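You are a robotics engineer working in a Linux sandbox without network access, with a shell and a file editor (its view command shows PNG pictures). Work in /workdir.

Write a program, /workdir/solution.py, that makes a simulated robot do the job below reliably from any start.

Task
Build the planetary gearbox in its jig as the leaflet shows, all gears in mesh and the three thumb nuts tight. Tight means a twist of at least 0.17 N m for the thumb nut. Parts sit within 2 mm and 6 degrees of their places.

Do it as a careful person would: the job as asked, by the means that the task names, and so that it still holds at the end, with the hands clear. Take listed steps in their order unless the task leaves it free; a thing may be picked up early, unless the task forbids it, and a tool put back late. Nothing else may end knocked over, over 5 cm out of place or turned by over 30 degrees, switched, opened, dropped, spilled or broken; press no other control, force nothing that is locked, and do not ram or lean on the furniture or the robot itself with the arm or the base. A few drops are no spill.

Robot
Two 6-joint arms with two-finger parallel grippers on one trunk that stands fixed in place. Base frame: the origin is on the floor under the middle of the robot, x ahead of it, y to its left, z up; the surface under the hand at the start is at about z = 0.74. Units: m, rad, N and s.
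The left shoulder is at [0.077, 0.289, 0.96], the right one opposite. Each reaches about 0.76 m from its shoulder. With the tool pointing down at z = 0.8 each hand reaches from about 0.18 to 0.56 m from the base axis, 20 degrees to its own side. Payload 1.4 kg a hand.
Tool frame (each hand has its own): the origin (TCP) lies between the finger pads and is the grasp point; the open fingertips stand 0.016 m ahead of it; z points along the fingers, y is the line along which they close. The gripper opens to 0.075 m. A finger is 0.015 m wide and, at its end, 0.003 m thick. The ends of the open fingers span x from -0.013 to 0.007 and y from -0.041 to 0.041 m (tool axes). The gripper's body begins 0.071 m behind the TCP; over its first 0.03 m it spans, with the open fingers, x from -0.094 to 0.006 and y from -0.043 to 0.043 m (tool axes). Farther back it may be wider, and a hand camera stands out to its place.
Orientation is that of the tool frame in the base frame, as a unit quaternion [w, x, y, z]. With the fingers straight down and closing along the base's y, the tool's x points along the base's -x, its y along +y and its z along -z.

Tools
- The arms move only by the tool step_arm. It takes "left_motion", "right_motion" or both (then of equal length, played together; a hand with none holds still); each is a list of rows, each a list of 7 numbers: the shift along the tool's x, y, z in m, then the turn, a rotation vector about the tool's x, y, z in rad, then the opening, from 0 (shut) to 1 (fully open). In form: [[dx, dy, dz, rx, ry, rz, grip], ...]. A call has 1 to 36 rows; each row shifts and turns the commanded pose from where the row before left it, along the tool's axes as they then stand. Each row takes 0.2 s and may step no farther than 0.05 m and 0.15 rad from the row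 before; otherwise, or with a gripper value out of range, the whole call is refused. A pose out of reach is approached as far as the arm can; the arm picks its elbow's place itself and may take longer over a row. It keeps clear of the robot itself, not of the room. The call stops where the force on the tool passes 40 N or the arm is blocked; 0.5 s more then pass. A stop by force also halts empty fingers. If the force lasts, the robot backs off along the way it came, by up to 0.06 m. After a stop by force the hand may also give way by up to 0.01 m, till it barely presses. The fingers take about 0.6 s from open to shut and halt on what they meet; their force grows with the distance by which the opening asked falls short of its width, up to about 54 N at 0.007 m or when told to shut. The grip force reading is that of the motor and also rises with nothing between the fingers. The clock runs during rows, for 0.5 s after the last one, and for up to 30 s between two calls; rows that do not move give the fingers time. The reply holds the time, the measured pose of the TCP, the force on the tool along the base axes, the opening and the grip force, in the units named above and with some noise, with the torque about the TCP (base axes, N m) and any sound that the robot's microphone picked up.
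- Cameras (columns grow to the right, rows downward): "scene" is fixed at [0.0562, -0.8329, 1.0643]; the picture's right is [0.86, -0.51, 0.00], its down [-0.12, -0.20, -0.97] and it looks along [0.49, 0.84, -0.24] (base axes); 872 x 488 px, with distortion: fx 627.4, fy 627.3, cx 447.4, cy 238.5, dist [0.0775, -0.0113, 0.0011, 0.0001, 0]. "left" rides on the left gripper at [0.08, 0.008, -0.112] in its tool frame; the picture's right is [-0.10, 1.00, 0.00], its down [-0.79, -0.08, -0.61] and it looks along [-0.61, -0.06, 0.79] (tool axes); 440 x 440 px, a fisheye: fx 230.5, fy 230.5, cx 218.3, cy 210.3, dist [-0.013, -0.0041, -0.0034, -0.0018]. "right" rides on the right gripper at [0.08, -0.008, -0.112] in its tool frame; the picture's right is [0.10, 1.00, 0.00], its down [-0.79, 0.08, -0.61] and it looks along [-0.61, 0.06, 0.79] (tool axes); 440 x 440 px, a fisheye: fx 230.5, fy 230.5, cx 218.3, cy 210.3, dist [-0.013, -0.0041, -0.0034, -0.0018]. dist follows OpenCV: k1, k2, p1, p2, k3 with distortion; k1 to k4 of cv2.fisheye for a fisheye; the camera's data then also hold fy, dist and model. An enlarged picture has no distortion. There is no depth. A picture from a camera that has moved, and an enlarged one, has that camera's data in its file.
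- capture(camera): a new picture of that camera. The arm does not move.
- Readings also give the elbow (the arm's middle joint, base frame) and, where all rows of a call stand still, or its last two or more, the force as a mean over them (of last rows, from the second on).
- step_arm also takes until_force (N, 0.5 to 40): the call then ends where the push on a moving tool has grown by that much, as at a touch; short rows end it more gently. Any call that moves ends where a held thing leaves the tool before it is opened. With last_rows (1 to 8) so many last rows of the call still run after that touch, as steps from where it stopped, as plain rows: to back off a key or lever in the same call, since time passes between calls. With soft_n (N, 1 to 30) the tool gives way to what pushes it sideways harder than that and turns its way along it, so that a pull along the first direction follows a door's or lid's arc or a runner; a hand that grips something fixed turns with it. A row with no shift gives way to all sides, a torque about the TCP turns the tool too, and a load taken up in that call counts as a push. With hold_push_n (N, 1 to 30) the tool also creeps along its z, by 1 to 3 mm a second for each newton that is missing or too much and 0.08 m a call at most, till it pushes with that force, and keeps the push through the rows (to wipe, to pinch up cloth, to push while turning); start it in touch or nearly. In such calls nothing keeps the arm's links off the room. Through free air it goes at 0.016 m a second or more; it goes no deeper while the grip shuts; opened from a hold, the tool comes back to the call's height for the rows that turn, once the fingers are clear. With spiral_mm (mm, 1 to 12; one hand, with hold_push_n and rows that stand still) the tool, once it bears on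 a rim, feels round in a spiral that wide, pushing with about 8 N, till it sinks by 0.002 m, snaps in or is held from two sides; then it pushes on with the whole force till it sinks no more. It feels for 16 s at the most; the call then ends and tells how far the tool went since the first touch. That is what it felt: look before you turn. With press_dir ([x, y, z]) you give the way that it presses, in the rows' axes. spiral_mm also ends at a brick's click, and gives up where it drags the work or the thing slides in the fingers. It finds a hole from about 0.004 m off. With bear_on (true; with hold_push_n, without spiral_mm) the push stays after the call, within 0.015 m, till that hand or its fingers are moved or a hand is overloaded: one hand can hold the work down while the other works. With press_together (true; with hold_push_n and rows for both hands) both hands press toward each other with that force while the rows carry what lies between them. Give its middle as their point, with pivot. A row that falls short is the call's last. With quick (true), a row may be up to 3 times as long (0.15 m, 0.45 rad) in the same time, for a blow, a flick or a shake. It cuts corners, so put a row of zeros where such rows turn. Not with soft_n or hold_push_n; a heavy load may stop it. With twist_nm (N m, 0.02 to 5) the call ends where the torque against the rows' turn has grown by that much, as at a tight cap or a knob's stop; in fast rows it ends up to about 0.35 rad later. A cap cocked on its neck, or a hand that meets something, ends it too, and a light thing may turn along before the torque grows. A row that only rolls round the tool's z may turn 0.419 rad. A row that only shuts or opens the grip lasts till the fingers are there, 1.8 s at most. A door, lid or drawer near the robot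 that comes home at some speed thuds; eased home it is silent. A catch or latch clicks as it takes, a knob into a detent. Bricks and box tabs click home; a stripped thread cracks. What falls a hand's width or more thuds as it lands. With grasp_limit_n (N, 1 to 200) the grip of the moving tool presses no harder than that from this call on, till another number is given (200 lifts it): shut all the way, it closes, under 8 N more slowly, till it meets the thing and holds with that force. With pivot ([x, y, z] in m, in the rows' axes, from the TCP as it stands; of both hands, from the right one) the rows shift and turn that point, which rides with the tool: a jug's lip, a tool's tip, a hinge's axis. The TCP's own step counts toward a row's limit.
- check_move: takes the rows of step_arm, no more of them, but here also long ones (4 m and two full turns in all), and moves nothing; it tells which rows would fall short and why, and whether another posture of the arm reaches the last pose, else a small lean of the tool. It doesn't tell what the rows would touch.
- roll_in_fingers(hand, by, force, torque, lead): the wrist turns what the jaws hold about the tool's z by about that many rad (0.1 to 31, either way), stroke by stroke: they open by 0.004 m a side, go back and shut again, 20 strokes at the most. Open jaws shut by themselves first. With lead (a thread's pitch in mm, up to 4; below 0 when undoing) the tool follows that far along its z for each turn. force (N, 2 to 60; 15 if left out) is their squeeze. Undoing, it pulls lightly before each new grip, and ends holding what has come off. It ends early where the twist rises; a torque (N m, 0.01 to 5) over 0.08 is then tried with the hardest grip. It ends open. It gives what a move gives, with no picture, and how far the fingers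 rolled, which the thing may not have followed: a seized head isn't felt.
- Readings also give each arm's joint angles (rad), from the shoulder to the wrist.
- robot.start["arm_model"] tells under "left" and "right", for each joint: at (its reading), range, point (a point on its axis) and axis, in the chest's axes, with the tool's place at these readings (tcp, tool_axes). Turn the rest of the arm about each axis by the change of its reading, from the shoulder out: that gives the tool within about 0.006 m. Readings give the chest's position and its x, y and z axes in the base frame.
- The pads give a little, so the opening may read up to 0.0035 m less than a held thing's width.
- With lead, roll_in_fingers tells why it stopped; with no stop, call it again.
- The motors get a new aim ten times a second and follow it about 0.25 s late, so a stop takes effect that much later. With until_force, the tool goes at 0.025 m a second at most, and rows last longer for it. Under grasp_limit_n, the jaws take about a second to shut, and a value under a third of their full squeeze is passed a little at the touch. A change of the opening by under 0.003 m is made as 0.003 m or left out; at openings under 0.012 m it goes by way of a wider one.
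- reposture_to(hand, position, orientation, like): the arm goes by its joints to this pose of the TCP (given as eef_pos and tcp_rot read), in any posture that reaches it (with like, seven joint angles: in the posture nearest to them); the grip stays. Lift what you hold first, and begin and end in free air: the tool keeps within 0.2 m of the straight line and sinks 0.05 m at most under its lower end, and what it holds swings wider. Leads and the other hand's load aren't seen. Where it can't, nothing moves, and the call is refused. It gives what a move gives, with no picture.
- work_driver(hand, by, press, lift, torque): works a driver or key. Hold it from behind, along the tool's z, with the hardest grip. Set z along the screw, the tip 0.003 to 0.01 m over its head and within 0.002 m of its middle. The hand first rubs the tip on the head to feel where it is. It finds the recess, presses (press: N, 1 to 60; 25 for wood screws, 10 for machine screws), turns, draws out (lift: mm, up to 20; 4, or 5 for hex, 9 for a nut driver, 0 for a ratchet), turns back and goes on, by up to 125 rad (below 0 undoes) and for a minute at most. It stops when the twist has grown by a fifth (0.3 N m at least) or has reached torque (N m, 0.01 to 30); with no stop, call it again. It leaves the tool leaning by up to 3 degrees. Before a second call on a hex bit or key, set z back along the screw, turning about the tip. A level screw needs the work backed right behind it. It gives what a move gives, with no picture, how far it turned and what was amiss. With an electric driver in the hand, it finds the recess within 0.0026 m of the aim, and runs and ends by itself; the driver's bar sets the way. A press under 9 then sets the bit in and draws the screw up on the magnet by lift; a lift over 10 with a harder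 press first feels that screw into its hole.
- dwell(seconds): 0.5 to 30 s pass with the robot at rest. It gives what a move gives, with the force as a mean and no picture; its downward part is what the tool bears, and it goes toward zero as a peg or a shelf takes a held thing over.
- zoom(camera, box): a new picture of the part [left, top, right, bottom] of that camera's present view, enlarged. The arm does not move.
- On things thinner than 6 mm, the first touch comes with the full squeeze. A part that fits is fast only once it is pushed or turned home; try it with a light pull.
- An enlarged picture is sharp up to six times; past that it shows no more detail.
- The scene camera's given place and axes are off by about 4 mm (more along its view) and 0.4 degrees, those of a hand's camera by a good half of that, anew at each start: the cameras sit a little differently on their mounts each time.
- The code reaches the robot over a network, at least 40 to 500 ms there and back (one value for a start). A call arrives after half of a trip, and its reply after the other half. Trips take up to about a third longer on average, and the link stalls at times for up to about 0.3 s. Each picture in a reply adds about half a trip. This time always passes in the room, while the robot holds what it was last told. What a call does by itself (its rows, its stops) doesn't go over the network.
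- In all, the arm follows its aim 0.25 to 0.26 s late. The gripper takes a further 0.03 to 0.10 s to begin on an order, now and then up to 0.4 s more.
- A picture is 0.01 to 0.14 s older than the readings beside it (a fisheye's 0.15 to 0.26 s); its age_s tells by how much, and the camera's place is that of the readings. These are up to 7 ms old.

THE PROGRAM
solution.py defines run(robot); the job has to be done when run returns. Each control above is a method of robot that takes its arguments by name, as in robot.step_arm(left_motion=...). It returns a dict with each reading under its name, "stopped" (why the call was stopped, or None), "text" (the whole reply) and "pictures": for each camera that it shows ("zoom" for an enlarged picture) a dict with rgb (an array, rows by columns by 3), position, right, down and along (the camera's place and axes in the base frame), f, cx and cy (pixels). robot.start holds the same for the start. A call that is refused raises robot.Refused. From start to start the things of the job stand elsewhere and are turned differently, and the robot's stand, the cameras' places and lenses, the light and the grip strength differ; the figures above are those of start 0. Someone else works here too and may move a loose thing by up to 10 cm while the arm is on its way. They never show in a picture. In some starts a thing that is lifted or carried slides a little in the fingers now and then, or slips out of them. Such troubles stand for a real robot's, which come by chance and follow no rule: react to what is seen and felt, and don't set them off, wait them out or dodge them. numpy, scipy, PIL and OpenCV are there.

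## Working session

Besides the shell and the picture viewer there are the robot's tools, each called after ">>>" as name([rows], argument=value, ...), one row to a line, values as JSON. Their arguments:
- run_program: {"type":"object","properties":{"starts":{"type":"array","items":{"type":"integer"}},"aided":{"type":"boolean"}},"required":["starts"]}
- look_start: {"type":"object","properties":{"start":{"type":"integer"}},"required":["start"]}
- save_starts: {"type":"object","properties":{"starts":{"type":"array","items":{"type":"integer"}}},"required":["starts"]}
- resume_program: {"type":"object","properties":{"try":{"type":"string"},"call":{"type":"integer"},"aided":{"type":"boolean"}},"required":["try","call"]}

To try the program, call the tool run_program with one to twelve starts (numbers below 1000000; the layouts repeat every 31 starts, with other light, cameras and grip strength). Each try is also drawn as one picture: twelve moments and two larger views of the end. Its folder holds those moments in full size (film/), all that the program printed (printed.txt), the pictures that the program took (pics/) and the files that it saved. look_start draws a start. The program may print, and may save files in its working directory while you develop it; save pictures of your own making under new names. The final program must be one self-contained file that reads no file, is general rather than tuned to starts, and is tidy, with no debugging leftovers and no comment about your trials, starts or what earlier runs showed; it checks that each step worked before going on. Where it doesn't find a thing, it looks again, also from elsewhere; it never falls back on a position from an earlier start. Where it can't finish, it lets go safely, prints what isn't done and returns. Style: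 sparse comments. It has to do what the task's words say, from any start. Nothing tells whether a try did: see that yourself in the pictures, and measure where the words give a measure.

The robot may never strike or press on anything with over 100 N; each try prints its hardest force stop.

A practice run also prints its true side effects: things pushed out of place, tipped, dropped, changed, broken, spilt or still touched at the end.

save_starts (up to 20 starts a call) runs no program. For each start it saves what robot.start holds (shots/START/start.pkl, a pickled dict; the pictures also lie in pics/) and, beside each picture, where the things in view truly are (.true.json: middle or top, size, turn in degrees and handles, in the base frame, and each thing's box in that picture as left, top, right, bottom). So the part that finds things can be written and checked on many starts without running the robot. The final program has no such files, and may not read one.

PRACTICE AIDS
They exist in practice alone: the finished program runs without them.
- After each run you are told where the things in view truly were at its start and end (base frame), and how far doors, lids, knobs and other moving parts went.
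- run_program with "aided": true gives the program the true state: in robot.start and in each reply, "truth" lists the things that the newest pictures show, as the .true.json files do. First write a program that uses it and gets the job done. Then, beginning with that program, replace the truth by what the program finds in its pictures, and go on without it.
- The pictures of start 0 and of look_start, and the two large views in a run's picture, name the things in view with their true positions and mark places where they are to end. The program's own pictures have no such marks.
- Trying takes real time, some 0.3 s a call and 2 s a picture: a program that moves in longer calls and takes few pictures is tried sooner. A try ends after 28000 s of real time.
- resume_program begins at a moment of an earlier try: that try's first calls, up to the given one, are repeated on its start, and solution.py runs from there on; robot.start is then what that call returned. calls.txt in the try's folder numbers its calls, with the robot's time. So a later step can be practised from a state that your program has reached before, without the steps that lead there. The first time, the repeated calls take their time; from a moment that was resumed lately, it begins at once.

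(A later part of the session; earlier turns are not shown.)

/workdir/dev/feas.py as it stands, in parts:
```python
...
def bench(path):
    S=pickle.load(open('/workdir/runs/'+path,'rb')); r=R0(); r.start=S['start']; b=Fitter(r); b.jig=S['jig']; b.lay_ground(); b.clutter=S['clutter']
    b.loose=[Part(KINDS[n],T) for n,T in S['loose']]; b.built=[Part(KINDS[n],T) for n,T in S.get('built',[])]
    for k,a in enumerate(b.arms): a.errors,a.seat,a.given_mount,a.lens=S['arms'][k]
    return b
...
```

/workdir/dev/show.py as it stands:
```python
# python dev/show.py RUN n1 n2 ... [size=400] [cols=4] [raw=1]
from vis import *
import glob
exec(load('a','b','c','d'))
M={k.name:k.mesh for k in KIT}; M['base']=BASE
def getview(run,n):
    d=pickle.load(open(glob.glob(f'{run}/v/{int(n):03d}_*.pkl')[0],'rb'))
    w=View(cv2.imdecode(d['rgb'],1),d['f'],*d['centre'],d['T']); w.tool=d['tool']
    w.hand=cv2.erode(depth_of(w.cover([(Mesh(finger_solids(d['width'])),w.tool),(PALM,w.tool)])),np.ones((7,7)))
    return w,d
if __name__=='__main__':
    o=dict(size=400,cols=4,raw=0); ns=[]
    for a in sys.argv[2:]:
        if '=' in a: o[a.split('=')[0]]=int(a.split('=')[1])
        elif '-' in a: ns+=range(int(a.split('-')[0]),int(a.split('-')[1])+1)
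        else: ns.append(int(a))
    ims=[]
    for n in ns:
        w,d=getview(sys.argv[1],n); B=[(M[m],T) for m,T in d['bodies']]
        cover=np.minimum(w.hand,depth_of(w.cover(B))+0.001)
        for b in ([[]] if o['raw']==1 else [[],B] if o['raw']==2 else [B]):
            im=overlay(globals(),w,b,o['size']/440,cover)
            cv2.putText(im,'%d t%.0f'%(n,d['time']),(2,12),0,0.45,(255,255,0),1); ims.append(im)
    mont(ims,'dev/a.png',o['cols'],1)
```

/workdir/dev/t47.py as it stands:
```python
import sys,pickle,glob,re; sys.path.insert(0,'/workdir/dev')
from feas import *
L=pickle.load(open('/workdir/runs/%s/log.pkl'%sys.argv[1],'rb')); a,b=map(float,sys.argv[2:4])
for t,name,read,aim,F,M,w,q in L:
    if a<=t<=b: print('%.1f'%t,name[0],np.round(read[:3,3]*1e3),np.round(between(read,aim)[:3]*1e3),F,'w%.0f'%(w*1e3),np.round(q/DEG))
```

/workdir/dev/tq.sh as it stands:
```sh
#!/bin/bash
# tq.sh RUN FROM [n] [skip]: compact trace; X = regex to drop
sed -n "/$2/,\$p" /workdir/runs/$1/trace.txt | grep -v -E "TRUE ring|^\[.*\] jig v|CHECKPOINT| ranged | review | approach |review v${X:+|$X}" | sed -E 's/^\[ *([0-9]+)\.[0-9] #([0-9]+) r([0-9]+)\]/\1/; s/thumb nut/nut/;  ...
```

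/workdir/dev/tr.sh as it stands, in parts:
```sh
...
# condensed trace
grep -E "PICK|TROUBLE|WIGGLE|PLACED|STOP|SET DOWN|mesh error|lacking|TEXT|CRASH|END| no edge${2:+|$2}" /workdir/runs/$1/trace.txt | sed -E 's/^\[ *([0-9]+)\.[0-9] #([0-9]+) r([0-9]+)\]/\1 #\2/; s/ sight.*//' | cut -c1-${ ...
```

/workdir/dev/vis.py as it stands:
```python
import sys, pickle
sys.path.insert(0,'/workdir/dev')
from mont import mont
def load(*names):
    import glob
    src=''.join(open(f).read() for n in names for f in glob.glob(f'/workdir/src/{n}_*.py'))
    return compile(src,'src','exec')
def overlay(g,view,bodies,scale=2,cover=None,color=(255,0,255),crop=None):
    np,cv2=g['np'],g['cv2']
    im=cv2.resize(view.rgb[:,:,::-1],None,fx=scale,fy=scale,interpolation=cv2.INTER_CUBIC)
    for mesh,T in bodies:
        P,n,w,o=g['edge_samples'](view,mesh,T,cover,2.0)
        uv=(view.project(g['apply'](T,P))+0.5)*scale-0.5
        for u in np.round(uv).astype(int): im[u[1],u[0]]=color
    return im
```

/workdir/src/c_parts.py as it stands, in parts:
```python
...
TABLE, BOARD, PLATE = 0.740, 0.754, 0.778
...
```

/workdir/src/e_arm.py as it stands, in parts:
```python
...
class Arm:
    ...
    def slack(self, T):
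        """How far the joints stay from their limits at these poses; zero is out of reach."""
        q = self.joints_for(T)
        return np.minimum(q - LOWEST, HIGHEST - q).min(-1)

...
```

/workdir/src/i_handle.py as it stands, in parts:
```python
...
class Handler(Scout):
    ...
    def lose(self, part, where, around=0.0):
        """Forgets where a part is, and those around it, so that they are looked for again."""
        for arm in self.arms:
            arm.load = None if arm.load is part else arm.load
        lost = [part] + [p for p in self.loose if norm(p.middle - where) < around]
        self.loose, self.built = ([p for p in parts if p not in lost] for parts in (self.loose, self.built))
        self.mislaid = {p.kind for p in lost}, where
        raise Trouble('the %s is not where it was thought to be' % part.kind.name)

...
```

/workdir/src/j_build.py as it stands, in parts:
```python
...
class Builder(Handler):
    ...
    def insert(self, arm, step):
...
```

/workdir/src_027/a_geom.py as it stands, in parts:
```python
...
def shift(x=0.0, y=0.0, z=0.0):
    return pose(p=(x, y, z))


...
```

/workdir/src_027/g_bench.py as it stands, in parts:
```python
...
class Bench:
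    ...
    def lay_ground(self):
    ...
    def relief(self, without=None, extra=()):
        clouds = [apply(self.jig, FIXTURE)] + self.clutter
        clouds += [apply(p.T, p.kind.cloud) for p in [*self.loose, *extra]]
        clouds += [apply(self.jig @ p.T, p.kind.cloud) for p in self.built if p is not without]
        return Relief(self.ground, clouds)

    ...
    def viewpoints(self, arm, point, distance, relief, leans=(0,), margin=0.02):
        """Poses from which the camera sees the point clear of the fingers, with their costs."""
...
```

View /workdir/dev/a.png

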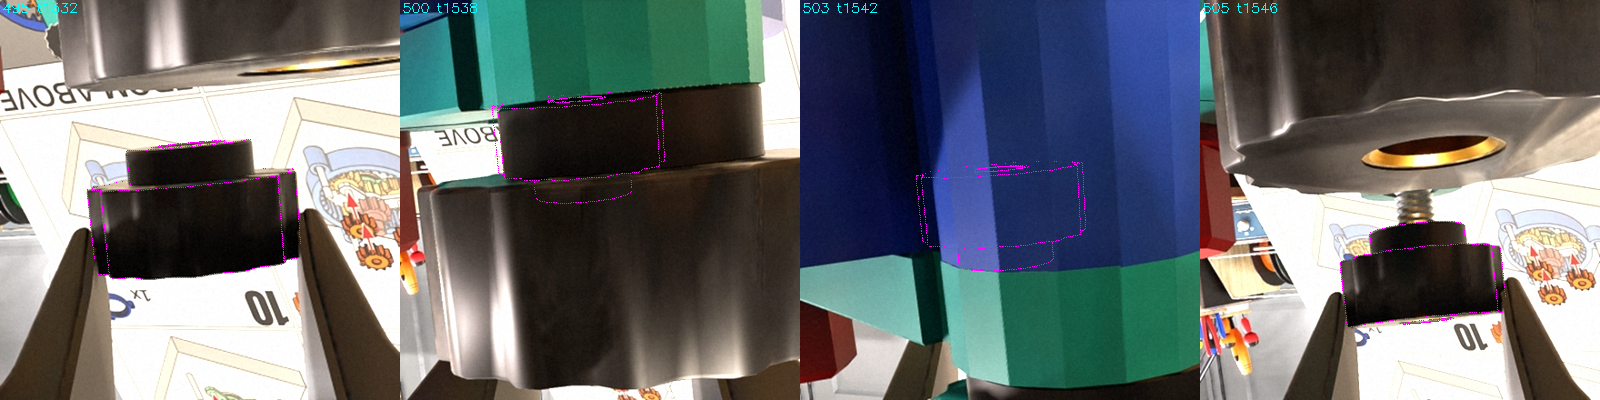

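```bash
cd /workdir; cat src/d_view.py src/dd_find.py
```

```text
# ---------------------------------------------------------------- pictures and model fitting

NEAR = 0.02


class View:
    """A picture without distortion, and the camera's pose T."""

    def __init__(self, rgb, f, cx, cy, T):
        self.rgb, self.f, self.centre, self.T = rgb, f, np.array([cx, cy], float), T
        self.h, self.w = rgb.shape[:2]
        self.soft = cv2.GaussianBlur(np.sqrt(rgb.astype(np.float32) + 12) * 16, (0, 0), 0.8)
        self.colours = {}

    def pixels(self, X):
        return X[..., :2] / np.maximum(X[..., 2:], 1e-4) * self.f + self.centre

    def project(self, P):
        return self.pixels(apply(inv(self.T), P))

    def ray(self, uv):
        uv = np.asarray(uv, float)
        return unit(np.concatenate([(uv - self.centre) / self.f, np.ones_like(uv[..., :1])], -1) @ self.T[:3, :3].T)

    def on_level(self, uv, z):
        d = self.ray(uv)
        return self.T[:3, 3] + d * (z - self.T[2, 3]) / d[..., 2:]

    def inside(self, uv, margin=0):
        return ((uv >= margin) & (uv <= np.array([self.w, self.h]) - 1 - margin)).all(-1)

    def turned(self, R, middle, cell, half):
        """This picture as a camera with the axes R would see it, about a point and at a given size of a pixel there."""
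        X = (middle - self.T[:3, 3]) @ R
        f, centre = X[2] / cell, half - X[:2] / cell
        rays = np.dstack(np.meshgrid(np.arange(2 * half + 1) - centre[0], np.arange(2 * half + 1) - centre[1], f))
        source = self.pixels(rays @ R.T @ self.T[:3, :3]).astype(np.float32)
        rgb = cv2.GaussianBlur(self.rgb, (0, 0), max(0.4 * self.f / f, 0.3))
        view = View(cv2.remap(rgb, source, None, cv2.INTER_LINEAR, borderMode=cv2.BORDER_REPLICATE), f, *centre, pose(R, self.T[:3, 3]))
        view.hand = cv2.remap(self.hand, source, None, cv2.INTER_NEAREST)
        return view

    def draw(self, mesh, T):
        """Nearness and face number of a mesh at each pixel, packed into one integer."""
        M = inv(self.T) @ T
        X, normals = apply(M, mesh.points), mesh.normals @ M[:3, :3].T
        offset = np.einsum('ij,ij->i', normals, apply(M, mesh.middles))
        faces = np.flatnonzero((offset < -1e-7) & (X[mesh.quads, 2] > NEAR).all(1))
        uv = self.pixels(X)[mesh.quads[faces]]
        top = np.ceil(uv[..., 1].min(1).clip(0, self.h)).astype(int)
        bottom = np.ceil(uv[..., 1].max(1).clip(0, self.h)).astype(int)
        k, row = ragged(bottom - top)
        y = top[k] + row
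        a, b = uv[k], np.roll(uv, -1, 1)[k]
        rise = b[..., 1] - a[..., 1]
        t = (y[:, None] - a[..., 1]) / np.where(rise == 0, 1e-12, rise)
        x = a[..., 0] + t * (b[..., 0] - a[..., 0])
        crossed = (t >= 0) & (t <= 1)
        left = np.ceil(np.where(crossed, x, 1e9).min(1).clip(0, self.w)).astype(int)
        right = np.ceil(np.where(crossed, x, -1e9).max(1).clip(0, self.w)).astype(int)
        face = faces[k]
        plane = normals[face] / offset[face, None]
        slope = plane[:, 0] / self.f
        first = slope * (left - self.centre[0]) + plane[:, 1] * (y - self.centre[1]) / self.f + plane[:, 2]
        span, step = ragged(np.maximum(right - left, 0))
        nearness = np.minimum(first[span] + slope[span] * step, 1 / X[:, 2].clip(NEAR).min()).clip(0.1)
        packed = np.zeros(self.h * self.w, np.int64)
        np.maximum.at(packed, (y * self.w + left)[span] + step, ((nearness * 1e6).astype(np.int64) << 16) + face[span] + 1)
        return packed.reshape(self.h, self.w)

    def cover(self, bodies):
        packed = np.zeros((self.h, self.w), np.int64)
        for mesh, T in bodies:
            uv = self.pixels(apply(inv(self.T) @ T, mesh.points))
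            if (uv.max(0) > 0).all() and (uv.min(0) < (self.w, self.h)).all():
                np.maximum(packed, self.draw(mesh, T), out=packed)
        return packed


def depth_of(packed):
    return 1e6 / np.maximum(packed >> 16, 1).astype(np.float32)


def face_of(packed):
    return (packed & 0xFFFF) - 1


def edge_samples(view, mesh, T, cover, spacing):
    """Points on the visible edges of a mesh (own axes), their normals in the picture, and which are outline."""
    M = inv(view.T) @ T
    eye = inv(M)[:3, 3]
    front = np.einsum('ij,ij->i', mesh.normals, eye - mesh.middles) > 0
    f = front[mesh.sides]
    use = (f[:, 0] != f[:, 1]) | (mesh.sharp & f[:, 0])
    ends = mesh.points[mesh.edges[use]]
    X = apply(M, ends)
    ahead = (X[..., 2] > NEAR).all(1)
    ends, uv = ends[ahead], view.pixels(X[ahead])
    run = uv[:, 1] - uv[:, 0]
    length = np.linalg.norm(run, axis=1)
    counts = np.diff(np.floor(np.r_[0, np.cumsum(length.clip(0, 900))] / spacing)).astype(int)
    k, place = ragged(counts)
    P = ends[k, 0] + ((place + 0.5) / counts[k])[:, None] * (ends[k, 1] - ends[k, 0])
    normal = unit(run[k][:, ::-1] * (1, -1))
    weight = np.clip(length[k] / 4, 0.5, 1)
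    X = apply(M, P)
    uv = view.pixels(X)
    ok = view.inside(uv, 4)
    P, normal, weight, z, uv = P[ok], normal[ok], weight[ok], X[ok, 2], uv[ok]
    own = view.draw(mesh, T)
    side = np.round(uv[:, None] + normal[:, None] * np.array([-1.2, 1.2])[:, None]).astype(int)
    beside = own[side[..., 1], side[..., 0]]
    depth, face = depth_of(beside), face_of(beside)
    slack = 0.3 * MM + 2.5 * z / view.f
    ok = depth.max(1) > z - slack
    ok &= (np.abs(depth - z[:, None]) < 3 * slack[:, None]).any(1) | (depth.min(1) > z)
    ok &= depth.min(1) > z - 4 * slack
    bend = np.einsum('ij,ij->i', mesh.normals[face[:, 0]], mesh.normals[face[:, 1]])
    outline = (face < 0).any(1)
    ok &= (face >= 0).any(1)
    ok &= outline | (bend < 0.9) | (np.ptp(depth, axis=1) > 2 * slack) | (mesh.skins[face[:, 0]] != mesh.skins[face[:, 1]])
    if cover is not None:
        at = np.round(uv).astype(int)
        ok &= cover[at[:, 1], at[:, 0]] > z - slack
    normal[face[:, 0] < 0] *= -1
    return P[ok], normal[ok], weight[ok], outline[ok]


def edge_strength(view, uv, normal, reach):
    """How strong an edge crosses each normal, at steps of one pixel from -reach to reach."""
    steps = np.arange(-reach - 1, reach + 2, dtype=np.float32)
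    line = (uv[:, None] + normal[:, None] * steps[:, None]).astype(np.float32)
    aside = (normal[:, None, ::-1] * (1, -1)).astype(np.float32)
    a, b, c = (cv2.remap(view.soft, line + aside * s, None, cv2.INTER_LINEAR, borderMode=cv2.BORDER_REPLICATE) for s in (-1, 0, 1))
    mean = (a + b + c) / 3
    across = np.linalg.norm(mean[:, 2:] - mean[:, :-2], axis=2)
    return np.maximum(across - 0.7 * np.linalg.norm(c - a, axis=2)[:, 1:-1], 0)


def edge_hits(strength, count=3):
    """The offsets and weights of the best few peaks along each normal."""
    reach = strength.shape[1] // 2
    a, b, c = strength[:, :-2], strength[:, 1:-1], strength[:, 2:]
    steps = np.arange(-reach + 1, reach)
    merit = np.where((b >= a) & (b > c), b * b / (b * b + 14.0 ** 2), 0)
    best = np.argsort(-merit * (1 - 0.4 * (steps / reach) ** 2), axis=1)[:, :count]
    offset = steps + 0.5 * (a - c) / np.minimum(a - 2 * b + c, -1e-6)
    return np.take_along_axis(offset, best, 1), np.take_along_axis(merit, best, 1)


class Fit:
    """A pose, the share of the edges that the pictures bear out, and the number of points tried."""

    def __init__(self, T, score=0.0, count=0):
        self.T, self.score, self.count = T, score, count


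def fit(views, mesh, T, sigma, reaches, covers):
    """Refines the pose of a mesh by its edges. sigma is how far it may go, per axis (m, rad)."""
    prior, stiff = T, np.diag(1 / np.square(sigma))
    for reach in reaches:
        found = []
        for view, cover in zip(views, covers):
            P, normal, weight, _ = edge_samples(view, mesh, T, cover, 6.0 if reach > 4 else 4.0)
            if len(P) > 5:
                uv = view.project(apply(T, P))
                offsets, merit = edge_hits(edge_strength(view, uv, normal, reach + 1))
                found.append((view, P, normal, weight, np.einsum('ij,ij->i', uv, normal)[:, None] + offsets, merit))
        if not found:
            return Fit(T)
        for width in np.geomspace(reach * 0.6, max(reach * 0.2, 0.6), 5):
            info, pull, total, count = np.zeros((6, 6)), np.zeros(6), 0.0, 0.0
            for view, P, normal, weight, targets, merit in found:
                arm = P @ T[:3, :3].T
                X = apply(inv(view.T), arm + T[:3, 3])
                misses = targets - np.einsum('ij,ij->i', view.pixels(X), normal)[:, None]
                likely = merit * np.exp(-0.5 * (misses / width) ** 2)
                share = likely / (likely.sum(1, keepdims=True) + 0.15) * weight[:, None]
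                grad = np.c_[normal, -np.einsum('ij,ij->i', normal, X[:, :2]) / X[:, 2]] * (view.f / X[:, 2:])
                grad = grad @ view.T[:3, :3].T
                J = np.c_[grad, np.cross(arm, grad)]
                info += (J.T * share.sum(1)) @ J
                pull += J.T @ (share * misses).sum(1)
                total += ((merit * np.exp(-0.5 * (misses / 0.9) ** 2)).max(1) * weight).sum()
                count += weight.sum()
            scale = 1 / (2 + 2 * width) ** 2
            T = moved(T, np.linalg.solve(info * scale + stiff, pull * scale + stiff @ between(T, prior)))
    return Fit(T, total / count, count)


def ranged(view, side, mesh, T, cover):
    """Moves a pose along one view's line of sight to where a view from the side shows the mesh."""
    sight, other = (unit(apply(T, mesh.middle) - v.T[:3, 3]) for v in (view, side))
    fits = [fit([side], mesh, shift(*sight * d * MM) @ T, leeway(2, 0.3, 0.3), (5, 3), [cover]) for d in (-4, -2, 0, 2, 4)]
    best = max(fits, key=lambda f: f.score - 8 * norm((f.T - T)[:3, 3]))
    seen, along = (v - other * (v @ other) for v in (apply(best.T, mesh.middle) - apply(T, mesh.middle), sight))
    distance = seen @ along / (along @ along)
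    sound = best.score > 0.3 and best.count > 20 and norm(along) > 0.45 and norm(seen - distance * along) < 1.5 * MM
    return shift(*sight * distance) @ T if sound else T


def edge_maps(view, blur):
    """Edge strength by direction, in eight bins, spread by blur pixels."""
    gx, gy = (cv2.Sobel(view.soft, cv2.CV_32F, *d, ksize=3) / 4 for d in ((1, 0), (0, 1)))
    xx, xy, yy = (gx * gx).sum(2), (gx * gy).sum(2), (gy * gy).sum(2)
    maps = []
    for angle in np.arange(8) * np.pi / 8:
        c, s = float(np.cos(angle)), float(np.sin(angle))
        power = np.maximum(c * c * xx + 2 * c * s * xy + s * s * yy - 3 * (s * s * xx - 2 * c * s * xy + c * c * yy), 0)
        maps.append(cv2.GaussianBlur(power / (power + 20.0 ** 2), (0, 0), blur))
    return np.array(maps)


def slides(view, mesh, T, maps, reach, step, cover=None, count=3):
    """The best shifts of a mesh across the picture, as (merit, pose)."""
    P, normal, weight, _ = edge_samples(view, mesh, T, cover, 6.0)
    if len(P) < 10:
        return []
    uv = np.round(view.project(apply(T, P))).astype(int)
    bins = np.round(np.arctan2(normal[:, 1], normal[:, 0]) / np.pi * 8).astype(int) % 8
    steps = np.arange(-(reach // step), reach // step + 1) * step
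    padded = np.pad(maps, ((0, 0), (reach, reach), (reach, reach)))
    merit = np.zeros((len(steps), len(steps)), np.float32)
    for (u, v), b in zip(uv + reach + steps[0], bins):
        merit += padded[b, v:v + len(steps) * step:step, u:u + len(steps) * step:step]
    peaks = np.argwhere(merit >= cv2.dilate(merit, np.ones((5, 5))))
    peaks = peaks[np.argsort(-merit[tuple(peaks.T)])[:count]]
    depth = apply(inv(view.T) @ T, P)[:, 2].mean()
    return [(merit[i, j] / len(P), shift(*view.T[:3, :2] @ steps[[j, i]] * depth / view.f) @ T) for i, j in peaks]


# ---------------------------------------------------------------- finding a part of a known kind in any pose

PATCH = 18      # a part's radius in a search patch, in cells


def ramp(x, none, full):
    return np.clip((x - none) / (full - none), 0, 1)


def colour_map(view, colour, distance):
    """How much each pixel looks like a colour, from 0 to 1."""
    if colour not in view.colours:
        rgb = cv2.GaussianBlur(view.rgb.astype(np.float32), (0, 0), 1)
        red, green, blue = np.moveaxis(np.log(rgb + 15) - 0.43 * np.log(270 - rgb), -1, 0)
        a, b = red - green, green - blue
        wide = np.ones((int(0.018 * view.f / distance) * 2 + 1,) * 2)
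        view.colours[colour] = {
            'red': lambda: ramp(a, 0.6, 0.9) * ramp(b - 0.12 * a, 0.25, 0.05),
            'orange': lambda: ramp(a, 0.58, 0.85) * ramp(b - 0.12 * a, 0.05, 0.25) * ramp(b - 2 * a, 0.3, 0),
            'yellow': lambda: ramp(b - 0.6 * a, 0.55, 0.85) * ramp(a, -0.2, 0) * ramp(a, 0.9, 0.7),
            'green': lambda: ramp(a, -0.15, -0.4) * ramp(b, 0.35, 0.55),
            'teal': lambda: ramp(a, -0.2, -0.5) * ramp(b, 0.55, 0.35) * ramp(b, -0.3, -0.1),
            'blue': lambda: ramp(b, -0.08, -0.3) * ramp(a + 0.2 * b, 0.2, 0.05) * ramp(a - b, -0.2, 0),
            'purple': lambda: ramp(b, -0.08, -0.3) * ramp(a + 0.2 * b, 0.05, 0.2),
            'white': lambda: ramp(cv2.morphologyEx(blue, cv2.MORPH_TOPHAT, wide), 0.3, 0.6) * ramp(np.hypot(a, b), 0.55, 0.35),
            'brass': lambda: ramp(b, 0.35, 0.8),
            'black': lambda: (ramp(cv2.morphologyEx(red, cv2.MORPH_BLACKHAT, wide), 0.3, 0.8) * ramp(red, 3.1, 2.5)
                              * ramp(np.hypot(a - 0.15, b - 0.25), 0.6, 0.4)),
        }[colour]().astype(np.float32)
    return view.colours[colour]


def patches(view, kind, T, rim):
    """For each colour of a part: the pixels that show it, and those just around that should not."""
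    face = face_of(view.draw(kind.mesh, T))
    for skin in kind.colours:
        own = (face >= 0) & (kind.mesh.skins == skin)[face]
        source, other = (face >= 0, face < 0) if skin == 'body' else (own, (face >= 0) & (kind.mesh.skins == 'body')[face])
        yield own, other & (cv2.dilate(source.astype(np.uint8), np.ones((2 * rim + 1,) * 2)) > 0)


def aspects(kind):
    """A part as seen from all sides: its rotation in the camera's axes, its edges, its inside and its surround."""
    if kind.aspects is None:
        kind.aspects, sector = [], 2 * np.pi / kind.order
        stage = View(np.zeros((180, 180, 3), np.uint8), 70 * 0.25 / kind.mesh.radius, 90, 90, shift(z=-0.25))

        def some(rows, count):
            return rows[np.linspace(0, len(rows) - 1, min(len(rows), count)).astype(int)]

        for slant in np.arange(0, 91 if kind.flips else 181, 10) * DEG:
            count = int(np.ceil(sector * np.sin(slant) / np.clip(sector / 3, 10 * DEG, 14 * DEG) - 1e-6)) or 1
            for azimuth in np.arange(count) * sector / count:
                R = about(EX, np.pi - slant) @ about(EZ, azimuth)
                T = pose(R, -R @ kind.mesh.middle)
                P, normal, _, outline = edge_samples(stage, kind.mesh, T, None, 4.0)
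                use = np.r_[some(np.flatnonzero(outline), 90), some(np.flatnonzero(~outline), 70 if kind.mesh.radius < 0.03 else 25)]
                spots = [[(some(np.argwhere(mask[::2, ::2].T) * 2, 60) - 90) * PATCH / 70 for mask in masks]
                         for masks in patches(stage, kind, T, 8)]
                rim = (stage.project(apply(T, P[use])) - 90) * PATCH / 70
                kind.aspects.append((R, np.arctan2(*normal[use].T[::-1]), rim, spots))
    return kind.aspects


def alike(kind, A, B, apart, angle):
    if norm(apply(A, kind.mesh.middle) - apply(B, kind.mesh.middle)) > apart:
        return False
    return (np.einsum('ij,kij->k', A[:3, :3], (B @ kind.symmetries)[:, :3, :3]) > 1 + 2 * np.cos(angle)).any()


def guesses(view, kind, middle, reach, counts=(3, 7)):
    """Likely poses of a part that lies about at middle: some upright ones and some of any tilt."""
    cell = kind.mesh.radius / PATCH
    n = int(reach / cell) + 1
    half = int(PATCH * 1.35) + n
    patch = view.turned(aligning(EZ, unit(middle - view.T[:3, 3])), middle, cell / 3, 3 * half)
    camera, edges = patch.T, edge_maps(patch, 1.8)
    colours = [cv2.GaussianBlur(colour_map(patch, c, norm(middle - camera[:3, 3])), (0, 0), 1.5) for c in kind.colours.values()]
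    layers = np.concatenate([edges - 0.7 * edges.mean(0), colours])[:, ::3, ::3].copy()
    windows = np.lib.stride_tricks.sliding_window_view(layers, (2 * n + 1,) * 2, (1, 2))
    rolls = np.arange(0, 360, 7.5) * DEG
    turns = about(EZ, rolls)

    def gather(layer, spots):
        at = np.round(spots @ turns[:, :2, :2].swapaxes(1, 2)).astype(int) + half - n
        return windows[layer, at[..., 1], at[..., 0]].sum(1).reshape(len(at), -1) / max(len(spots), 1)

    found = []
    for R, angles, rim, spots in aspects(kind):
        merit = gather(np.round((angles + rolls[:, None]) / np.pi * 8).astype(int) % 8, rim)
        for layer, (inside, around) in enumerate(spots, 8):
            weight = (0.5 if kind.mesh.radius > 0.03 else 0.15) * min(len(inside) / 20, 1)
            merit += weight * (gather(layer, inside) - gather(layer, around))
        best = merit.argmax(1)
        found += zip(merit.max(1), camera[:3, :3] @ turns @ R, best % (2 * n + 1) - n, best // (2 * n + 1) - n)
    found.sort(key=lambda f: -f[0])
    upright = [f for f in found if (abs(f[1][2, 2]) if kind.flips else f[1][2, 2]) > np.cos(11 * DEG)]
    chosen = []
    for group, total in zip((upright, found), np.cumsum(counts)):
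        for _, R, du, dv in group[:300]:
            T = pose(R, middle + camera[:3, :2] @ (du, dv) * cell - R @ kind.mesh.middle)
            if len(chosen) < total and not any(alike(kind, T, other, 3 * cell, 14 * DEG) for other in chosen):
                chosen.append(T)
    return chosen


def match(view, kind, starts, cover):
    """Fits a part from each start and rates the outcome by edges and colour; the best comes first."""
    def rated(T):
        found = fit([view], kind.mesh, T, leeway(5, 12, 12), (16, 11, 7, 5, 3), [cover])
        found.T = kind.upward(found.T)
        distance = norm(apply(found.T, kind.mesh.middle) - view.T[:3, 3])
        found.contrasts = []
        for colour, masks in zip(kind.colours.values(), patches(view, kind, found.T, int(0.002 * view.f / distance) + 1)):
            inside, around = (colour_map(view, colour, distance)[mask & (cover > distance)] for mask in masks)
            found.contrasts.append(inside.sum() / (len(inside) + 30) - around.sum() / (len(around) + 30))
        found.colour = max(0.0, *found.contrasts)
        level = min(tilt_of(found.T), np.pi - tilt_of(found.T) if kind is NUT else np.pi) < 5 * DEG
        found.merit = (found.score + 0.25 * found.colour + 0.06 * level) * min(1, found.count / 60)
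        return found

    fits = sorted(map(rated, starts), key=lambda f: -f.merit)
    fits += [rated(f.T) for f in fits[:3]]
    if kind in (MIDDLE_SUN, INPUT_SUN):
        fits.append(rated(max(fits, key=lambda f: f.merit).T @ spin(30 * DEG)))
    return sorted(fits, key=lambda f: -f.merit)
```

```bash
cd /workdir; X="jig v|TEXT|TRUE (gearbox|hand|thumb|input|middle c)" W=150 dev/tq.sh 029_start184 "=== STEP 5" 90
```

```text
366 === STEP 5 planet
366 PICK planet right lean 42 in part 42 tilt 0 w 26.50 slack 0.57
378 id v125 planet OK edge 0.65 col 0.90 n 822 tilt 1 [-109.4 286.5 -19.1] low 753.9
384 lower [0.7 -0.6 16.5 -0.2 -0.0 -0.0] -> [0.9 -0.4 -0.9 -0.3 -0.1 -0.1] F [-0.2 -0.9 0.7]
385 picked width 25.5 [1.1 0.1 -1.2 0.0 -0.2 0.0] [-0.1 0.7 1.5]
385 goal [-20.5 12.3 7.2 -106.3] drop 0.00 lean 42 slack 1.19
385 TRUE planet gear [-26.1 -2.5 34.9] yaw 72 tilt 1
396 held v129 planet edge 0.55 width 25.5 change [-0.5 -1.0 0.9 0.0 0.1 -0.2]
396 goal [-19.9 12.3 7.2 -107.8] drop 0.49 lean 42 slack 1.16
400 TRUE planet gear [-24.8 -2.4 30.1] yaw 70 tilt 0
402 TRUE planet gear [-25.8 -2.4 17.1] yaw 70 tilt 1
403 lower [-0.4 -0.3 12.0 0.3 0.1 0.1] -> [-0.4 -0.6 -0.2 0.2 0.3 0.0] F [0.4 -0.7 0.5]
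403 held v134 planet edge 0.59 width 25.5 change [0.2 -0.0 -0.3 0.0 -0.1 0.0]
403 on course [-1.0 -0.7 -0.2 0.2 0.3 -0.0]
407 lower [-0.9 -0.8 1.4 0.2 0.3 -0.0] -> [-1.2 -0.6 -0.6 0.1 0.3 -0.1] F [-1.5 -1.0 0.9]
407 release tilt 0 lean 42
407 TRUE planet gear [-24.4 -2.5 15.0] yaw 70 tilt 0
410 id v137 planet OK edge 0.66 col 0.74 n 808 tilt 0 [-21.4 11.6 13.6] low 784.3
410 PLACED planet [-0.5 -0.7 -0.1 0.0 -0.5 -0.2]
410 === STEP 6 ring
410 TRUE output bearing [0.7 -12.8 61.3] yaw -97 tilt 27
410 TRUE output carrier [5.9 -9.0 61.3] yaw -57 tilt 27
410 TRUE middle sun gear [11.8 -10.2 81.3] yaw 6 tilt 27
410 TRUE planet gear [-11.9 -1.5 83.3] yaw 80 tilt 27
410 TRUE planet gear [25.2 2.4 64.3] yaw 81 tilt 27
410 TRUE planet gear [11.0 -35.2 75.3] yaw -12 tilt 27
416 NO JIG v139 edge 0.12 n 632 change None
416 NO JIG v140 edge 0.14 n 673 change None
416 NO SIDE VIEW
416 mesh error -4.49
416 PICK ring left lean 35 in part 35 tilt 0 w 10.20 slack 0.80
416 TRUE output bearing [-161.6 -204.8 183.0] yaw -50 tilt 15
416 TRUE output carrier [-160.4 -198.9 184.0] yaw -7 tilt 15
416 TRUE middle sun gear [-158.4 -199.0 205.0] yaw 54 tilt 15
416 TRUE planet gear [-181.8 -210.2 202.0] yaw 127 tilt 15
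416 TRUE planet gear [-156.7 -178.0 191.0] yaw 128 tilt 15
416 TRUE planet gear [-139.9 -215.5 199.0] yaw 38 tilt 15
426 id v142 ring OK edge 0.53 col 0.87 n 974 tilt 0 [66.6 178.4 -14.5] low 752.1
432 lower [-0.5 -0.8 17.7 -0.1 0.1 -0.0] -> [-1.1 -0.5 0.3 -0.1 0.0 0.1] F [-0.8 -0.1 1.2]
434 picked width 8.8 [-0.7 -0.8 -0.0 0.0 0.1 -0.2] [0.1 0.1 1.3]
434 goal [0.0 0.0 0.0 0.0] drop 0.61 lean 35 slack 0.64
438 NO JIG v143 edge 0.14 n 573 change None
438 NO JIG v144 edge 0.05 n 392 change None
438 NO SIDE VIEW
438 held v145 ring edge 0.61 width 8.8 change [1.2 -0.7 -0.5 -1.2 -0.5 -2.0]
438 goal [0.0 0.0 0.0 0.0] drop 0.54 lean 34 slack 0.61
444 TRUE planet gear [-158.8 -178.9 191.0] yaw 128 tilt 16
445 TRUE output carrier [-162.4 -199.8 183.0] yaw -9 tilt 16
445 TRUE middle sun gear [-160.5 -199.9 205.0] yaw 51 tilt 16
445 TRUE planet gear [-142.0 -216.5 199.0] yaw 37 tilt 16
448 TRUE output bearing [-163.6 -205.8 183.0] yaw -50 tilt 16
452 lower [-0.3 0.1 12.1 0.2 -0.0 -0.3] -> [-1.7 0.4 -1.6 0.5 0.1 -0.5] F [2.7 -2.1 0.5]
452 NO JIG v147 edge 0.15 n 557 change None
452 NO JIG v148 edge 0.05 n 341 change None
452 NO SIDE VIEW
452 held v149 ring edge 0.61 width 8.8 change [0.0 -0.1 0.1 0.1 -0.3 -0.2]
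452 on course [-1.8 0.7 -1.6 0.1 0.0 -0.4]
458 lower [-1.9 0.8 40.8 0.1 0.0 -0.4] -> [-1.6 0.9 -0.6 0.3 0.2 -0.4] F [-2.0 1.7 0.5]
458 release tilt 0 lean 34
461 NO JIG v150 edge 0.13 n 686 change None
461 NO JIG v151 edge 0.05 n 390 change None
461 NO SIDE VIEW
461 id v152 ring OK edge 0.48 col 0.76 n 317 tilt 2 [-2.4 3.4 -10.9] low 754.6
467 TRUE output bearing [-20.3 -13.2 85.2] yaw -56 tilt 30
467 TRUE output carrier [-19.1 -6.2 84.2] yaw -18 tilt 30
467 TRUE middle sun gear [-13.0 -3.4 105.3] yaw 44 tilt 30
467 TRUE planet gear [-37.3 -10.7 108.2] yaw 123 tilt 30
467 TRUE planet gear [-11.4 14.5 87.3] yaw 122 tilt 30
467 TRUE planet gear [1.3 -23.9 99.3] yaw 29 tilt 30
470 NO JIG v153 edge 0.13 n 656 change None
470 NO JIG v154 edge 0.14 n 674 change None
470 NO SIDE VIEW
470 id v155 ring no edge 0.46 col 0.00 n 141 tilt 61 [-22.6 -12.8 -11.4] low 712.9
470 TRUE output bearing [-9.5 -84.5 14.2] yaw -20 tilt 11
470 TRUE output carrier [-12.3 -79.4 17.2] yaw 23 tilt 11
470 TRUE middle sun gear [-8.6 -88.6 36.2] yaw 83 tilt 11
470 TRUE planet gear [-23.2 -106.1 25.2] yaw 162 tilt 11
470 TRUE planet gear [-42.6 -86.5 30.2] yaw 110 tilt 92
470 TRUE planet gear [14.4 -89.3 27.2] yaw 68 tilt 11
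477 NO JIG v156 edge 0.10 n 558 change None
477 NO JIG v157 edge 0.16 n 676 change None
477 NO SIDE VIEW
477 id v158 ring no edge 0.30 col 0.04 n 176 tilt 85 [24.4 6.5 28.7] low 760.2
477 TROUBLE the ring lost
477 SURVEY ['ring']
483 id v159 ring no edge 0.41 col 0.00 n 150 tilt 54 [-11.9 20.2 8.9] low 743.9
483 scan v160 [0.0 0.0 -16.7]
491 id v161 ring no edge 0.27 col 0.59 n 243 tilt 38 [-2.9 36.8 12.4] low 753.9
491 scan v162 [80.0 110.0 -18.0]
497 id v163 ring no edge 0.49 col 0.00 n 153 tilt 46 [-11.0 17.0 16.9] low 750.1
```

```bash
cd /workdir; cat > dev/t50.py <<'E'
import sys,pickle,glob,re; sys.path.insert(0,'/workdir/dev')
from feas import *
b=bench('027_start146/state_s.pkl'); b.loose=[]; b.clutter=[]
for a in b.arms: a.errors*=0
for xy in ((0.585,-0.118),(0.59,-0.13),(0.6,-0.145),(0.59,-0.08),(0.54,-0.13),(0.59,0.02),(0.44,0.02)):
    b.jig=shift(*xy,PLATE); b.lay_ground(); rel=b.relief(); out=[]
    for arm in b.arms:
      for d in (0.25,0.31,0.37):
        Ts=b.viewpoints(arm,b.jig[:3,3],d,rel,(-15,0,15),0.06)[0]
        out.append('%s%.2f:%d/%d/%d'%(arm.name[0],d,len(Ts),((Ts[:,2,2]<-0.75)&(arm.slack(Ts)>0.2)).sum(),((Ts[:,2,2]<-0.64)&(arm.slack(Ts)>0.2)).sum()) if len(Ts) else '0')
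    print(xy,*out)
E
OMP_NUM_THREADS=1 python dev/t50.py; grep "jig v" runs/027_start146/trace.txt | head -10 | cut -c1-110; for d in runs/029_start* runs/027_start*; do echo -n "$(basename $d | cut -c10-):$(grep -c 'NO JIG' $d/trace.txt)/$(grep -c 'JIG JUMP' $d/trace.txt)/$(grep -c 'NO SIDE' $d/trace.txt) "; done
```

```text
(0.585, -0.118) l0.25:25/1/15 l0.31:31/4/20 l0.37:32/6/22 r0.25:106/61/87 r0.31:97/54/78 r0.37:77/38/58
(0.59, -0.13) l0.25:19/0/8 l0.31:30/4/18 l0.37:31/4/20 r0.25:106/61/87 r0.31:96/54/78 r0.37:76/38/58
(0.6, -0.145) l0.25:14/0/7 l0.31:21/0/12 l0.37:27/4/18 r0.25:101/58/83 r0.31:92/52/76 r0.37:72/36/56
(0.59, -0.08) l0.25:31/5/21 l0.31:37/8/25 l0.37:40/12/29 r0.25:90/51/76 r0.31:86/44/67 r0.37:67/29/49
(0.54, -0.13) l0.25:34/6/22 l0.31:42/12/29 l0.37:44/13/31 r0.25:134/89/117 r0.31:126/77/104 r0.37:100/55/76
(0.59, 0.02) l0.25:66/28/50 l0.31:62/26/47 l0.37:54/21/41 r0.25:48/16/36 r0.31:47/17/37 r0.37:47/17/37
(0.44, 0.02) l0.25:167/106/134 l0.31:131/87/113 l0.37:93/65/78 r0.25:142/92/120 r0.31:128/82/109 r0.37:91/59/74
[   5.0 #3 r5] jig v1 edge 0.75 n 242 change [60.3 -112.0 -12.5 2.6 1.5 -1.3]
[   8.1 #6 r9] jig v2 edge 0.78 n 481 change [6.7 -4.2 -1.5 0.0 -0.2 0.0]
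[  10.0 #8 r11] jig v3 edge 0.75 n 483 change [0.0 -1.2 0.1 -0.0 0.1 -0.1]
[  11.7 #10 r13] jig v4 edge 0.76 n 487 change [0.1 -0.3 -0.8 0.0 0.1 -0.0]
[  13.4 #12 r15] jig v5 edge 0.75 n 482 change [1.5 -1.1 1.9 -0.1 -0.1 -0.0]
[  15.1 #14 r17] jig v6 edge 0.76 n 492 change [-0.0 0.8 -0.7 0.0 0.1 0.0]
[  16.8 #16 r19] jig v7 edge 0.75 n 493 change [-0.0 0.6 -0.7 0.1 0.1 0.0]
[  18.5 #18 r21] jig v8 edge 0.76 n 485 change [-0.4 0.7 -0.8 0.0 0.1 0.0]
[  20.2 #20 r23] jig v9 edge 0.76 n 488 change [0.2 0.6 -0.4 0.1 0.1 0.0]
[  28.4 #23 r30] jig v10 edge 0.79 n 289 change [-15.1 3.4 -1.7 -0.9 0.1 -0.4]
155:0/0/0 160:4/2/0 163:1/1/0 164:2/2/0 165:4/0/0 170:2/2/0 173:0/1/0 177:0/0/0 180:0/0/0 181:1/5/0 183:11/1/5 184:280/0/140 124:0/2/0 126:0/0/0 132:16/13/0 142:94/41/0 143:0/0/0 144:0/1/0 146:0/1/0 150:198/20/54 151:0/0/0 152:5/0/0 153:7/9/0 154:0/1/0 
```

```bash
cd /workdir; for s in 160 163 164 165 170 181 173; do echo "-- $s"; awk '/=== STEP/{st=$NF} /SCREW/{st="screw"} /NO JIG|JIG JUMP/{print st, $0}' runs/029_start$s/trace.txt | sed -E 's/\[ *([0-9]+)\.[0-9] #[0-9]+ r[0-9]+\]/\1/' | cut -c1-100; done; for d in runs/029_start*; do echo "$(basename $d | cut -c10-): $(grep -E "TROUBLE|MISPLACED|OFF COURSE|NOT PICKED|NOT TIGHT" $d/trace.txt | sed -E 's/^\[[^]]*\] +//; s/ (width|\[).*//; s/is not where it was thought to be/lost/; s/TROUBLE the //' | cut -c1-40| sort | uniq -c | sed -E 's/ +/ /g' | tr '\n' ';' | cut -c1-220)"; done
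```

```text
-- 160
screw 1272 JIG JUMP v385 edge 0.54 n 308 change [-4.2 -4.7 0.8 0.1 -0.2 -0.0]
nut 1603 JIG JUMP v460 edge 0.64 n 273 change [6.1 1.4 0.5 -0.1 -0.0 -0.2]
screw 1866 NO JIG v522 edge 0.35 n 212 change None
screw 1866 NO JIG v523 edge 0.36 n 204 change None
screw 1870 NO JIG v526 edge 0.37 n 202 change None
screw 1873 NO JIG v529 edge 0.35 n 202 change None
-- 163
screw 2063 NO JIG v484 edge 0.42 n 187 change None
screw 2076 JIG JUMP v488 edge 0.48 n 386 change [-5.6 -2.5 0.9 0.4 0.1 -0.1]
-- 164
screw 1916 JIG JUMP v495 edge 0.48 n 382 change [-0.9 -6.7 2.9 0.5 -0.1 0.1]
screw 1964 NO JIG v508 edge 0.19 n 469 change None
screw 1964 NO JIG v509 edge 0.24 n 452 change None
screw 1968 JIG JUMP v512 edge 0.47 n 437 change [-1.1 -5.9 1.4 0.2 -0.3 -0.1]
-- 165
screw 1713 NO JIG v432 edge 0.22 n 482 change None
screw 1713 NO JIG v433 edge 0.22 n 433 change None
screw 1718 NO JIG v436 edge 0.22 n 436 change None
screw 1722 NO JIG v439 edge 0.22 n 501 change None
-- 170
screw 723 JIG JUMP v330 edge 0.56 n 531 change [3.5 -5.8 0.9 -0.0 0.1 -0.4]
screw 1397 NO JIG v502 edge 0.41 n 300 change None
screw 1397 NO JIG v503 edge 0.41 n 302 change None
screw 1468 JIG JUMP v527 edge 0.51 n 318 change [3.2 -5.0 1.1 -0.2 0.6 0.6]
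-- 181
planet 510 NO JIG v193 edge 0.21 n 518 change None
screw 1074 JIG JUMP v359 edge 0.59 n 422 change [-4.5 -4.5 -0.8 0.3 -0.3 0.1]
nut 1423 JIG JUMP v432 edge 0.55 n 147 change [-7.0 0.2 -0.0 0.1 0.0 -0.1]
nut 1423 JIG JUMP v433 edge 0.70 n 463 change [7.2 -1.1 2.4 -0.3 0.3 0.6]
nut 1433 JIG JUMP v436 edge 0.48 n 253 change [5.2 1.3 3.8 -0.6 0.0 0.2]
screw 1454 JIG JUMP v443 edge 0.50 n 136 change [-2.7 -7.8 2.8 0.1 -0.4 0.2]
-- 173
nut 1128 JIG JUMP v385 edge 0.51 n 482 change [6.8 -2.3 2.3 -0.6 0.6 0.2]
155:  1 NOT PICKED; 1 OFF COURSE; 1 left arm was stopped on its way; 1 planet cannot be put in as it is held; 1 planet lost;
160:  1 NOT PICKED; 2 NOT TIGHT; 3 TROUBLE a thumb nut cannot be gripped; 1 gearbox does not show in its jig; 1 left arm was stopped on its way; 1 planet lost;
163:  2 NOT PICKED; 1 TROUBLE a thumb nut cannot be gripped; 1 thumb nut cannot be put in as it is held;
164:  2 NOT PICKED; 1 OFF COURSE; 1 TROUBLE a thumb nut cannot be gripped; 1 bearing cannot be put in as it is held; 1 bearing lost; 1 middle sun lost; 1 planet cannot be put in as it is held; 3 right arm was stopped on its w
165:  1 NOT PICKED; 1 TROUBLE a thumb nut cannot be gripped; 1 gearbox does not show in its jig; 1 left arm was stopped on its way; 1 ring cannot be put in as it is held; 1 ring lost;
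170:  6 NOT PICKED; 2 OFF COURSE; 1 TROUBLE a thumb nut cannot be gripped; 2 output carrier lost; 1 planet lost; 3 thumb nut lost;
173:  1 NOT PICKED; 1 OFF COURSE; 1 TROUBLE a thumb nut cannot be gripped; 1 thumb nut cannot be put in as it is held;
177: 
180:  1 OFF COURSE;
181:  1 OFF COURSE; 1 planet cannot be put in as it is held; 1 thumb nut cannot be put in as it is held;
183:  10 NOT PICKED; 7 OFF COURSE; 1 bearing cannot be put in as it is held; 7 left arm was stopped on its way; 1 ring does not go in; 1 thumb nut cannot be put in as it is held; 11 thumb nut lost;
184:  6 MISPLACED ring; 2 NOT PICKED; 4 OFF COURSE; 1 bearing cannot be put in as it is held; 3 ring cannot be put in as it is held; 8 ring does not go in; 1 ring lost;
```

```bash
cd /workdir; show(){ sed -E 's/^\[ *([0-9]+\.[0-9]) #([0-9]+) r([0-9]+)\]/\1/; s/ +/ /g; s/thumb nut/nut/; s/STOP stopped in row ([0-9]+) \((left|right) hand\): (.{0,30}).*/STOP r\1 \3/' runs/$1/trace.txt | awk -v a=$2 -v b=$3 '$1>=a && $1<=b' | grep -v -E "TRUE (ring|planet|output|middle|input|hand)| ranged |review${4:+|$4}" | cut -c1-140; }; declare -f show > dev/fn.sh; show 029_start165 1660 1760
```

```text
1661.3 jig v416 edge 0.72 n 256 change [-0.2 -1.5 0.2 -0.0 -0.2 -0.3]
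1665.8 jig v417 edge 0.83 n 437 change [-1.2 1.9 -1.0 -0.1 0.2 -0.1]
1665.8 held v419 nut edge 0.52 width 23.5 change [-0.2 -0.6 0.2 -0.1 -0.2 -0.6]
1665.8 goal [52.0 0.0 50.9 180.0] drop 0.00 lean 35 slack 0.83
1675.4 approach [1.5 1.0 3.3 0.1 -0.2 -0.0] calls 6
1678.8 lower [1.5 1.0 6.4 0.1 -0.2 -0.0] -> [-0.6 1.7 -0.6 0.2 0.4 -0.1] F [-0.2 -1.4 6.2]
1678.8 jig v421 edge 0.73 n 277 change [-0.8 0.7 -0.9 -0.1 -0.1 0.2]
1678.8 jig v422 edge 0.82 n 433 change [0.0 1.4 -0.7 0.0 0.3 -0.2]
1678.8 held v424 nut edge 0.52 width 23.2 change [0.3 -0.1 0.2 -3.0 0.3 -5.5]
1678.8 on course [-0.3 0.5 -0.2 -0.4 0.6 6.0]
1682.4 lower [0.1 0.3 -0.1 -0.4 0.6 6.0] -> [-0.2 0.8 0.8 -0.1 0.3 0.3] F [2.3 0.8 3.7]
1685.3 orbit -40 got -40 [2.6 0.9 4.4] F [-5.1 -3.2 2.8] twist 0.093 w 23.2
1685.3 release tilt 1 lean 36
1688.9 jig v425 edge 0.62 n 207 change [1.2 1.5 1.2 0.0 0.2 -0.2]
1688.9 jig v426 edge 0.80 n 442 change [-1.3 0.5 -1.2 -0.0 0.1 -0.0]
1688.9 identify v427 nut OK edge 0.62 col 0.87 n 469 tilt 0 [52.1 0.2 57.8] low 827.5
1688.9 PLACED nut [-0.2 0.3 -0.3 0.2 -0.4 11.7]
1688.9 SCREW right pitch 49 range 81 -39 [52.0 0.0 50.9]
1700.9 jig v429 edge 0.77 n 243 change [-0.7 1.3 -0.2 0.0 -0.2 0.6]
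1704.6 jig v430 edge 0.70 n 73 change [-0.1 0.6 -0.7 0.0 0.0 -0.1]
1708.2 jig v431 edge 0.62 n 279 change [-0.8 1.1 0.1 -0.1 0.1 -0.2]
1713.8 NO JIG v432 edge 0.22 n 482 change None
1713.8 NO JIG v433 edge 0.22 n 433 change None
1713.8 jig v434 edge 0.80 n 441 change [0.6 -2.3 -0.6 0.1 0.1 -0.2]
1713.8 NUT v435 0.22 z 50.82 [-0.2 0.0] tilt 0.8 jig [537.9 -88.9]
1718.8 NO JIG v436 edge 0.22 n 436 change None
1718.8 jig v437 edge 0.81 n 438 change [0.6 -2.2 -0.5 0.1 0.1 -0.2]
1718.8 NUT v438 0.22 z 50.86 [-0.1 0.2] tilt 0.5 jig [537.9 -88.9]
1722.6 NO JIG v439 edge 0.22 n 501 change None
1725.8 TROUBLE the gearbox does not show in its jig
1725.8 SCREW right pitch 49 range 82 -38 [52.0 0.0 50.9]
1730.7 jig v440 edge 0.78 n 231 change [1.2 -1.8 0.4 0.1 -0.2 0.3]
1734.3 jig v441 edge 0.71 n 77 change [-1.0 0.8 -0.2 0.1 0.0 -0.2]
1737.9 jig v442 edge 0.63 n 277 change [-0.1 0.7 -0.4 -0.1 0.1 -0.1]
1743.5 jig v443 edge 0.59 n 376 change [2.8 -4.5 -0.3 0.1 -0.2 -0.0]
1743.5 jig v444 edge 0.61 n 357 change [-0.0 0.0 0.0 -0.0 -0.0 -0.0]
1743.5 jig v445 edge 0.81 n 431 change [-2.1 2.8 -0.0 -0.0 0.4 -0.1]
1743.5 NUT v446 0.63 z 50.53 [-0.1 0.3] tilt 0.4 jig [540.8 -93.7]
1754.0 orbit -120 got -120 [0.5 0.4 0.0] F [-4.7 -4.1 1.8] twist 0.111 w 23.7 drift [-2.7 4.6 0.1 -2.7 3.9 0.6 -1.8 3.4 0.9]
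1759.9 jig v447 edge 0.62 n 334 change [0.0 -0.7 0.1 0.0 -0.0 -0.0]
1759.9 jig v448 edge 0.78 n 435 change [-2.0 3.6 -0.0 -0.0 0.4 -0.1]
1759.9 NUT v449 0.65 z 50.18 [-0.1 0.3] tilt 0.6 jig [540.8 -94.4]
```

```bash
cd /workdir; OMP_NUM_THREADS=1 python dev/show.py runs/029_start165 430 432 443 435 size=400 cols=4; OMP_NUM_THREADS=1 python dev/t47.py 029_start165 1688 1745
```

```text
1688.9 r [583. -73. 882.] [-2. -0.  1.] [-1.3 -1.3 -1.3] w32 [ 28.  55.  50.  47. 116.  43.]
1698.0 r [591. -83. 872.] [-1.  0. -3.] [-0.3  0.6  0.9] w37 [ 13.  59.  48.  49.  46. -60.]
1700.9 r [587. -80. 870.] [-1. -0.  2.] [ 3.8  0.4 -0.9] w37 [ 19.  40.  87.   4.  72. -17.]
1704.6 r [586. -74. 875.] [-2. -1. -2.] [-2.2 -2.1 -0.1] w37 [ 27.  40.  87.   4. 108.  17.]
1708.2 r [584. -69. 872.] [-0. -1. -0.] [0.8 0.3 0.1] w37 [ 33.  59.  49.  49. 135.  61.]
1713.8 r [591. -82. 871.] [-2. -0. -2.] [-4.9  0.2 -0.7] w37 [ 13.  58.  50.  47.  46. -60.]
1718.8 r [592. -83. 870.] [-2. -0. -1.] [-3.7 -1.3  0.2] w37 [ 13.  58.  50.  47.  46. -60.]
1722.6 r [592. -83. 870.] [-2. -0. -1.] [-1.8  0.2  0. ] w37 [ 13.  58.  50.  47.  46. -60.]
1725.8 r [592. -82. 900.] [-2. -1. -1.] [-1.3  0.5  0.5] w37 [ 13.  58.  43.  55.  46. -60.]
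1727.7 r [588. -80. 866.] [0. 1. 2.] [3.6 1.2 0.6] w37 [ 14.  59.  50.  48.  45. -61.]
1730.7 r [584. -76. 869.] [ 0. -1.  2.] [ 2.4  1.8 -1. ] w37 [ 19.  40.  88.   4.  72. -17.]
1734.3 r [584. -70. 874.] [-2. -2. -2.] [-2.5 -2.  -0.4] w37 [ 28.  40.  87.   4. 108.  16.]
1737.9 r [584. -65. 874.] [-2. -1. -3.] [-3.6 -3.6 -0.4] w37 [ 33.  59.  48.  49. 135.  61.]
1743.5 r [589. -79. 870.] [-1. -0. -1.] [-5.7 -0.8 -0.4] w37 [ 14.  58.  50.  48.  46. -60.]
```

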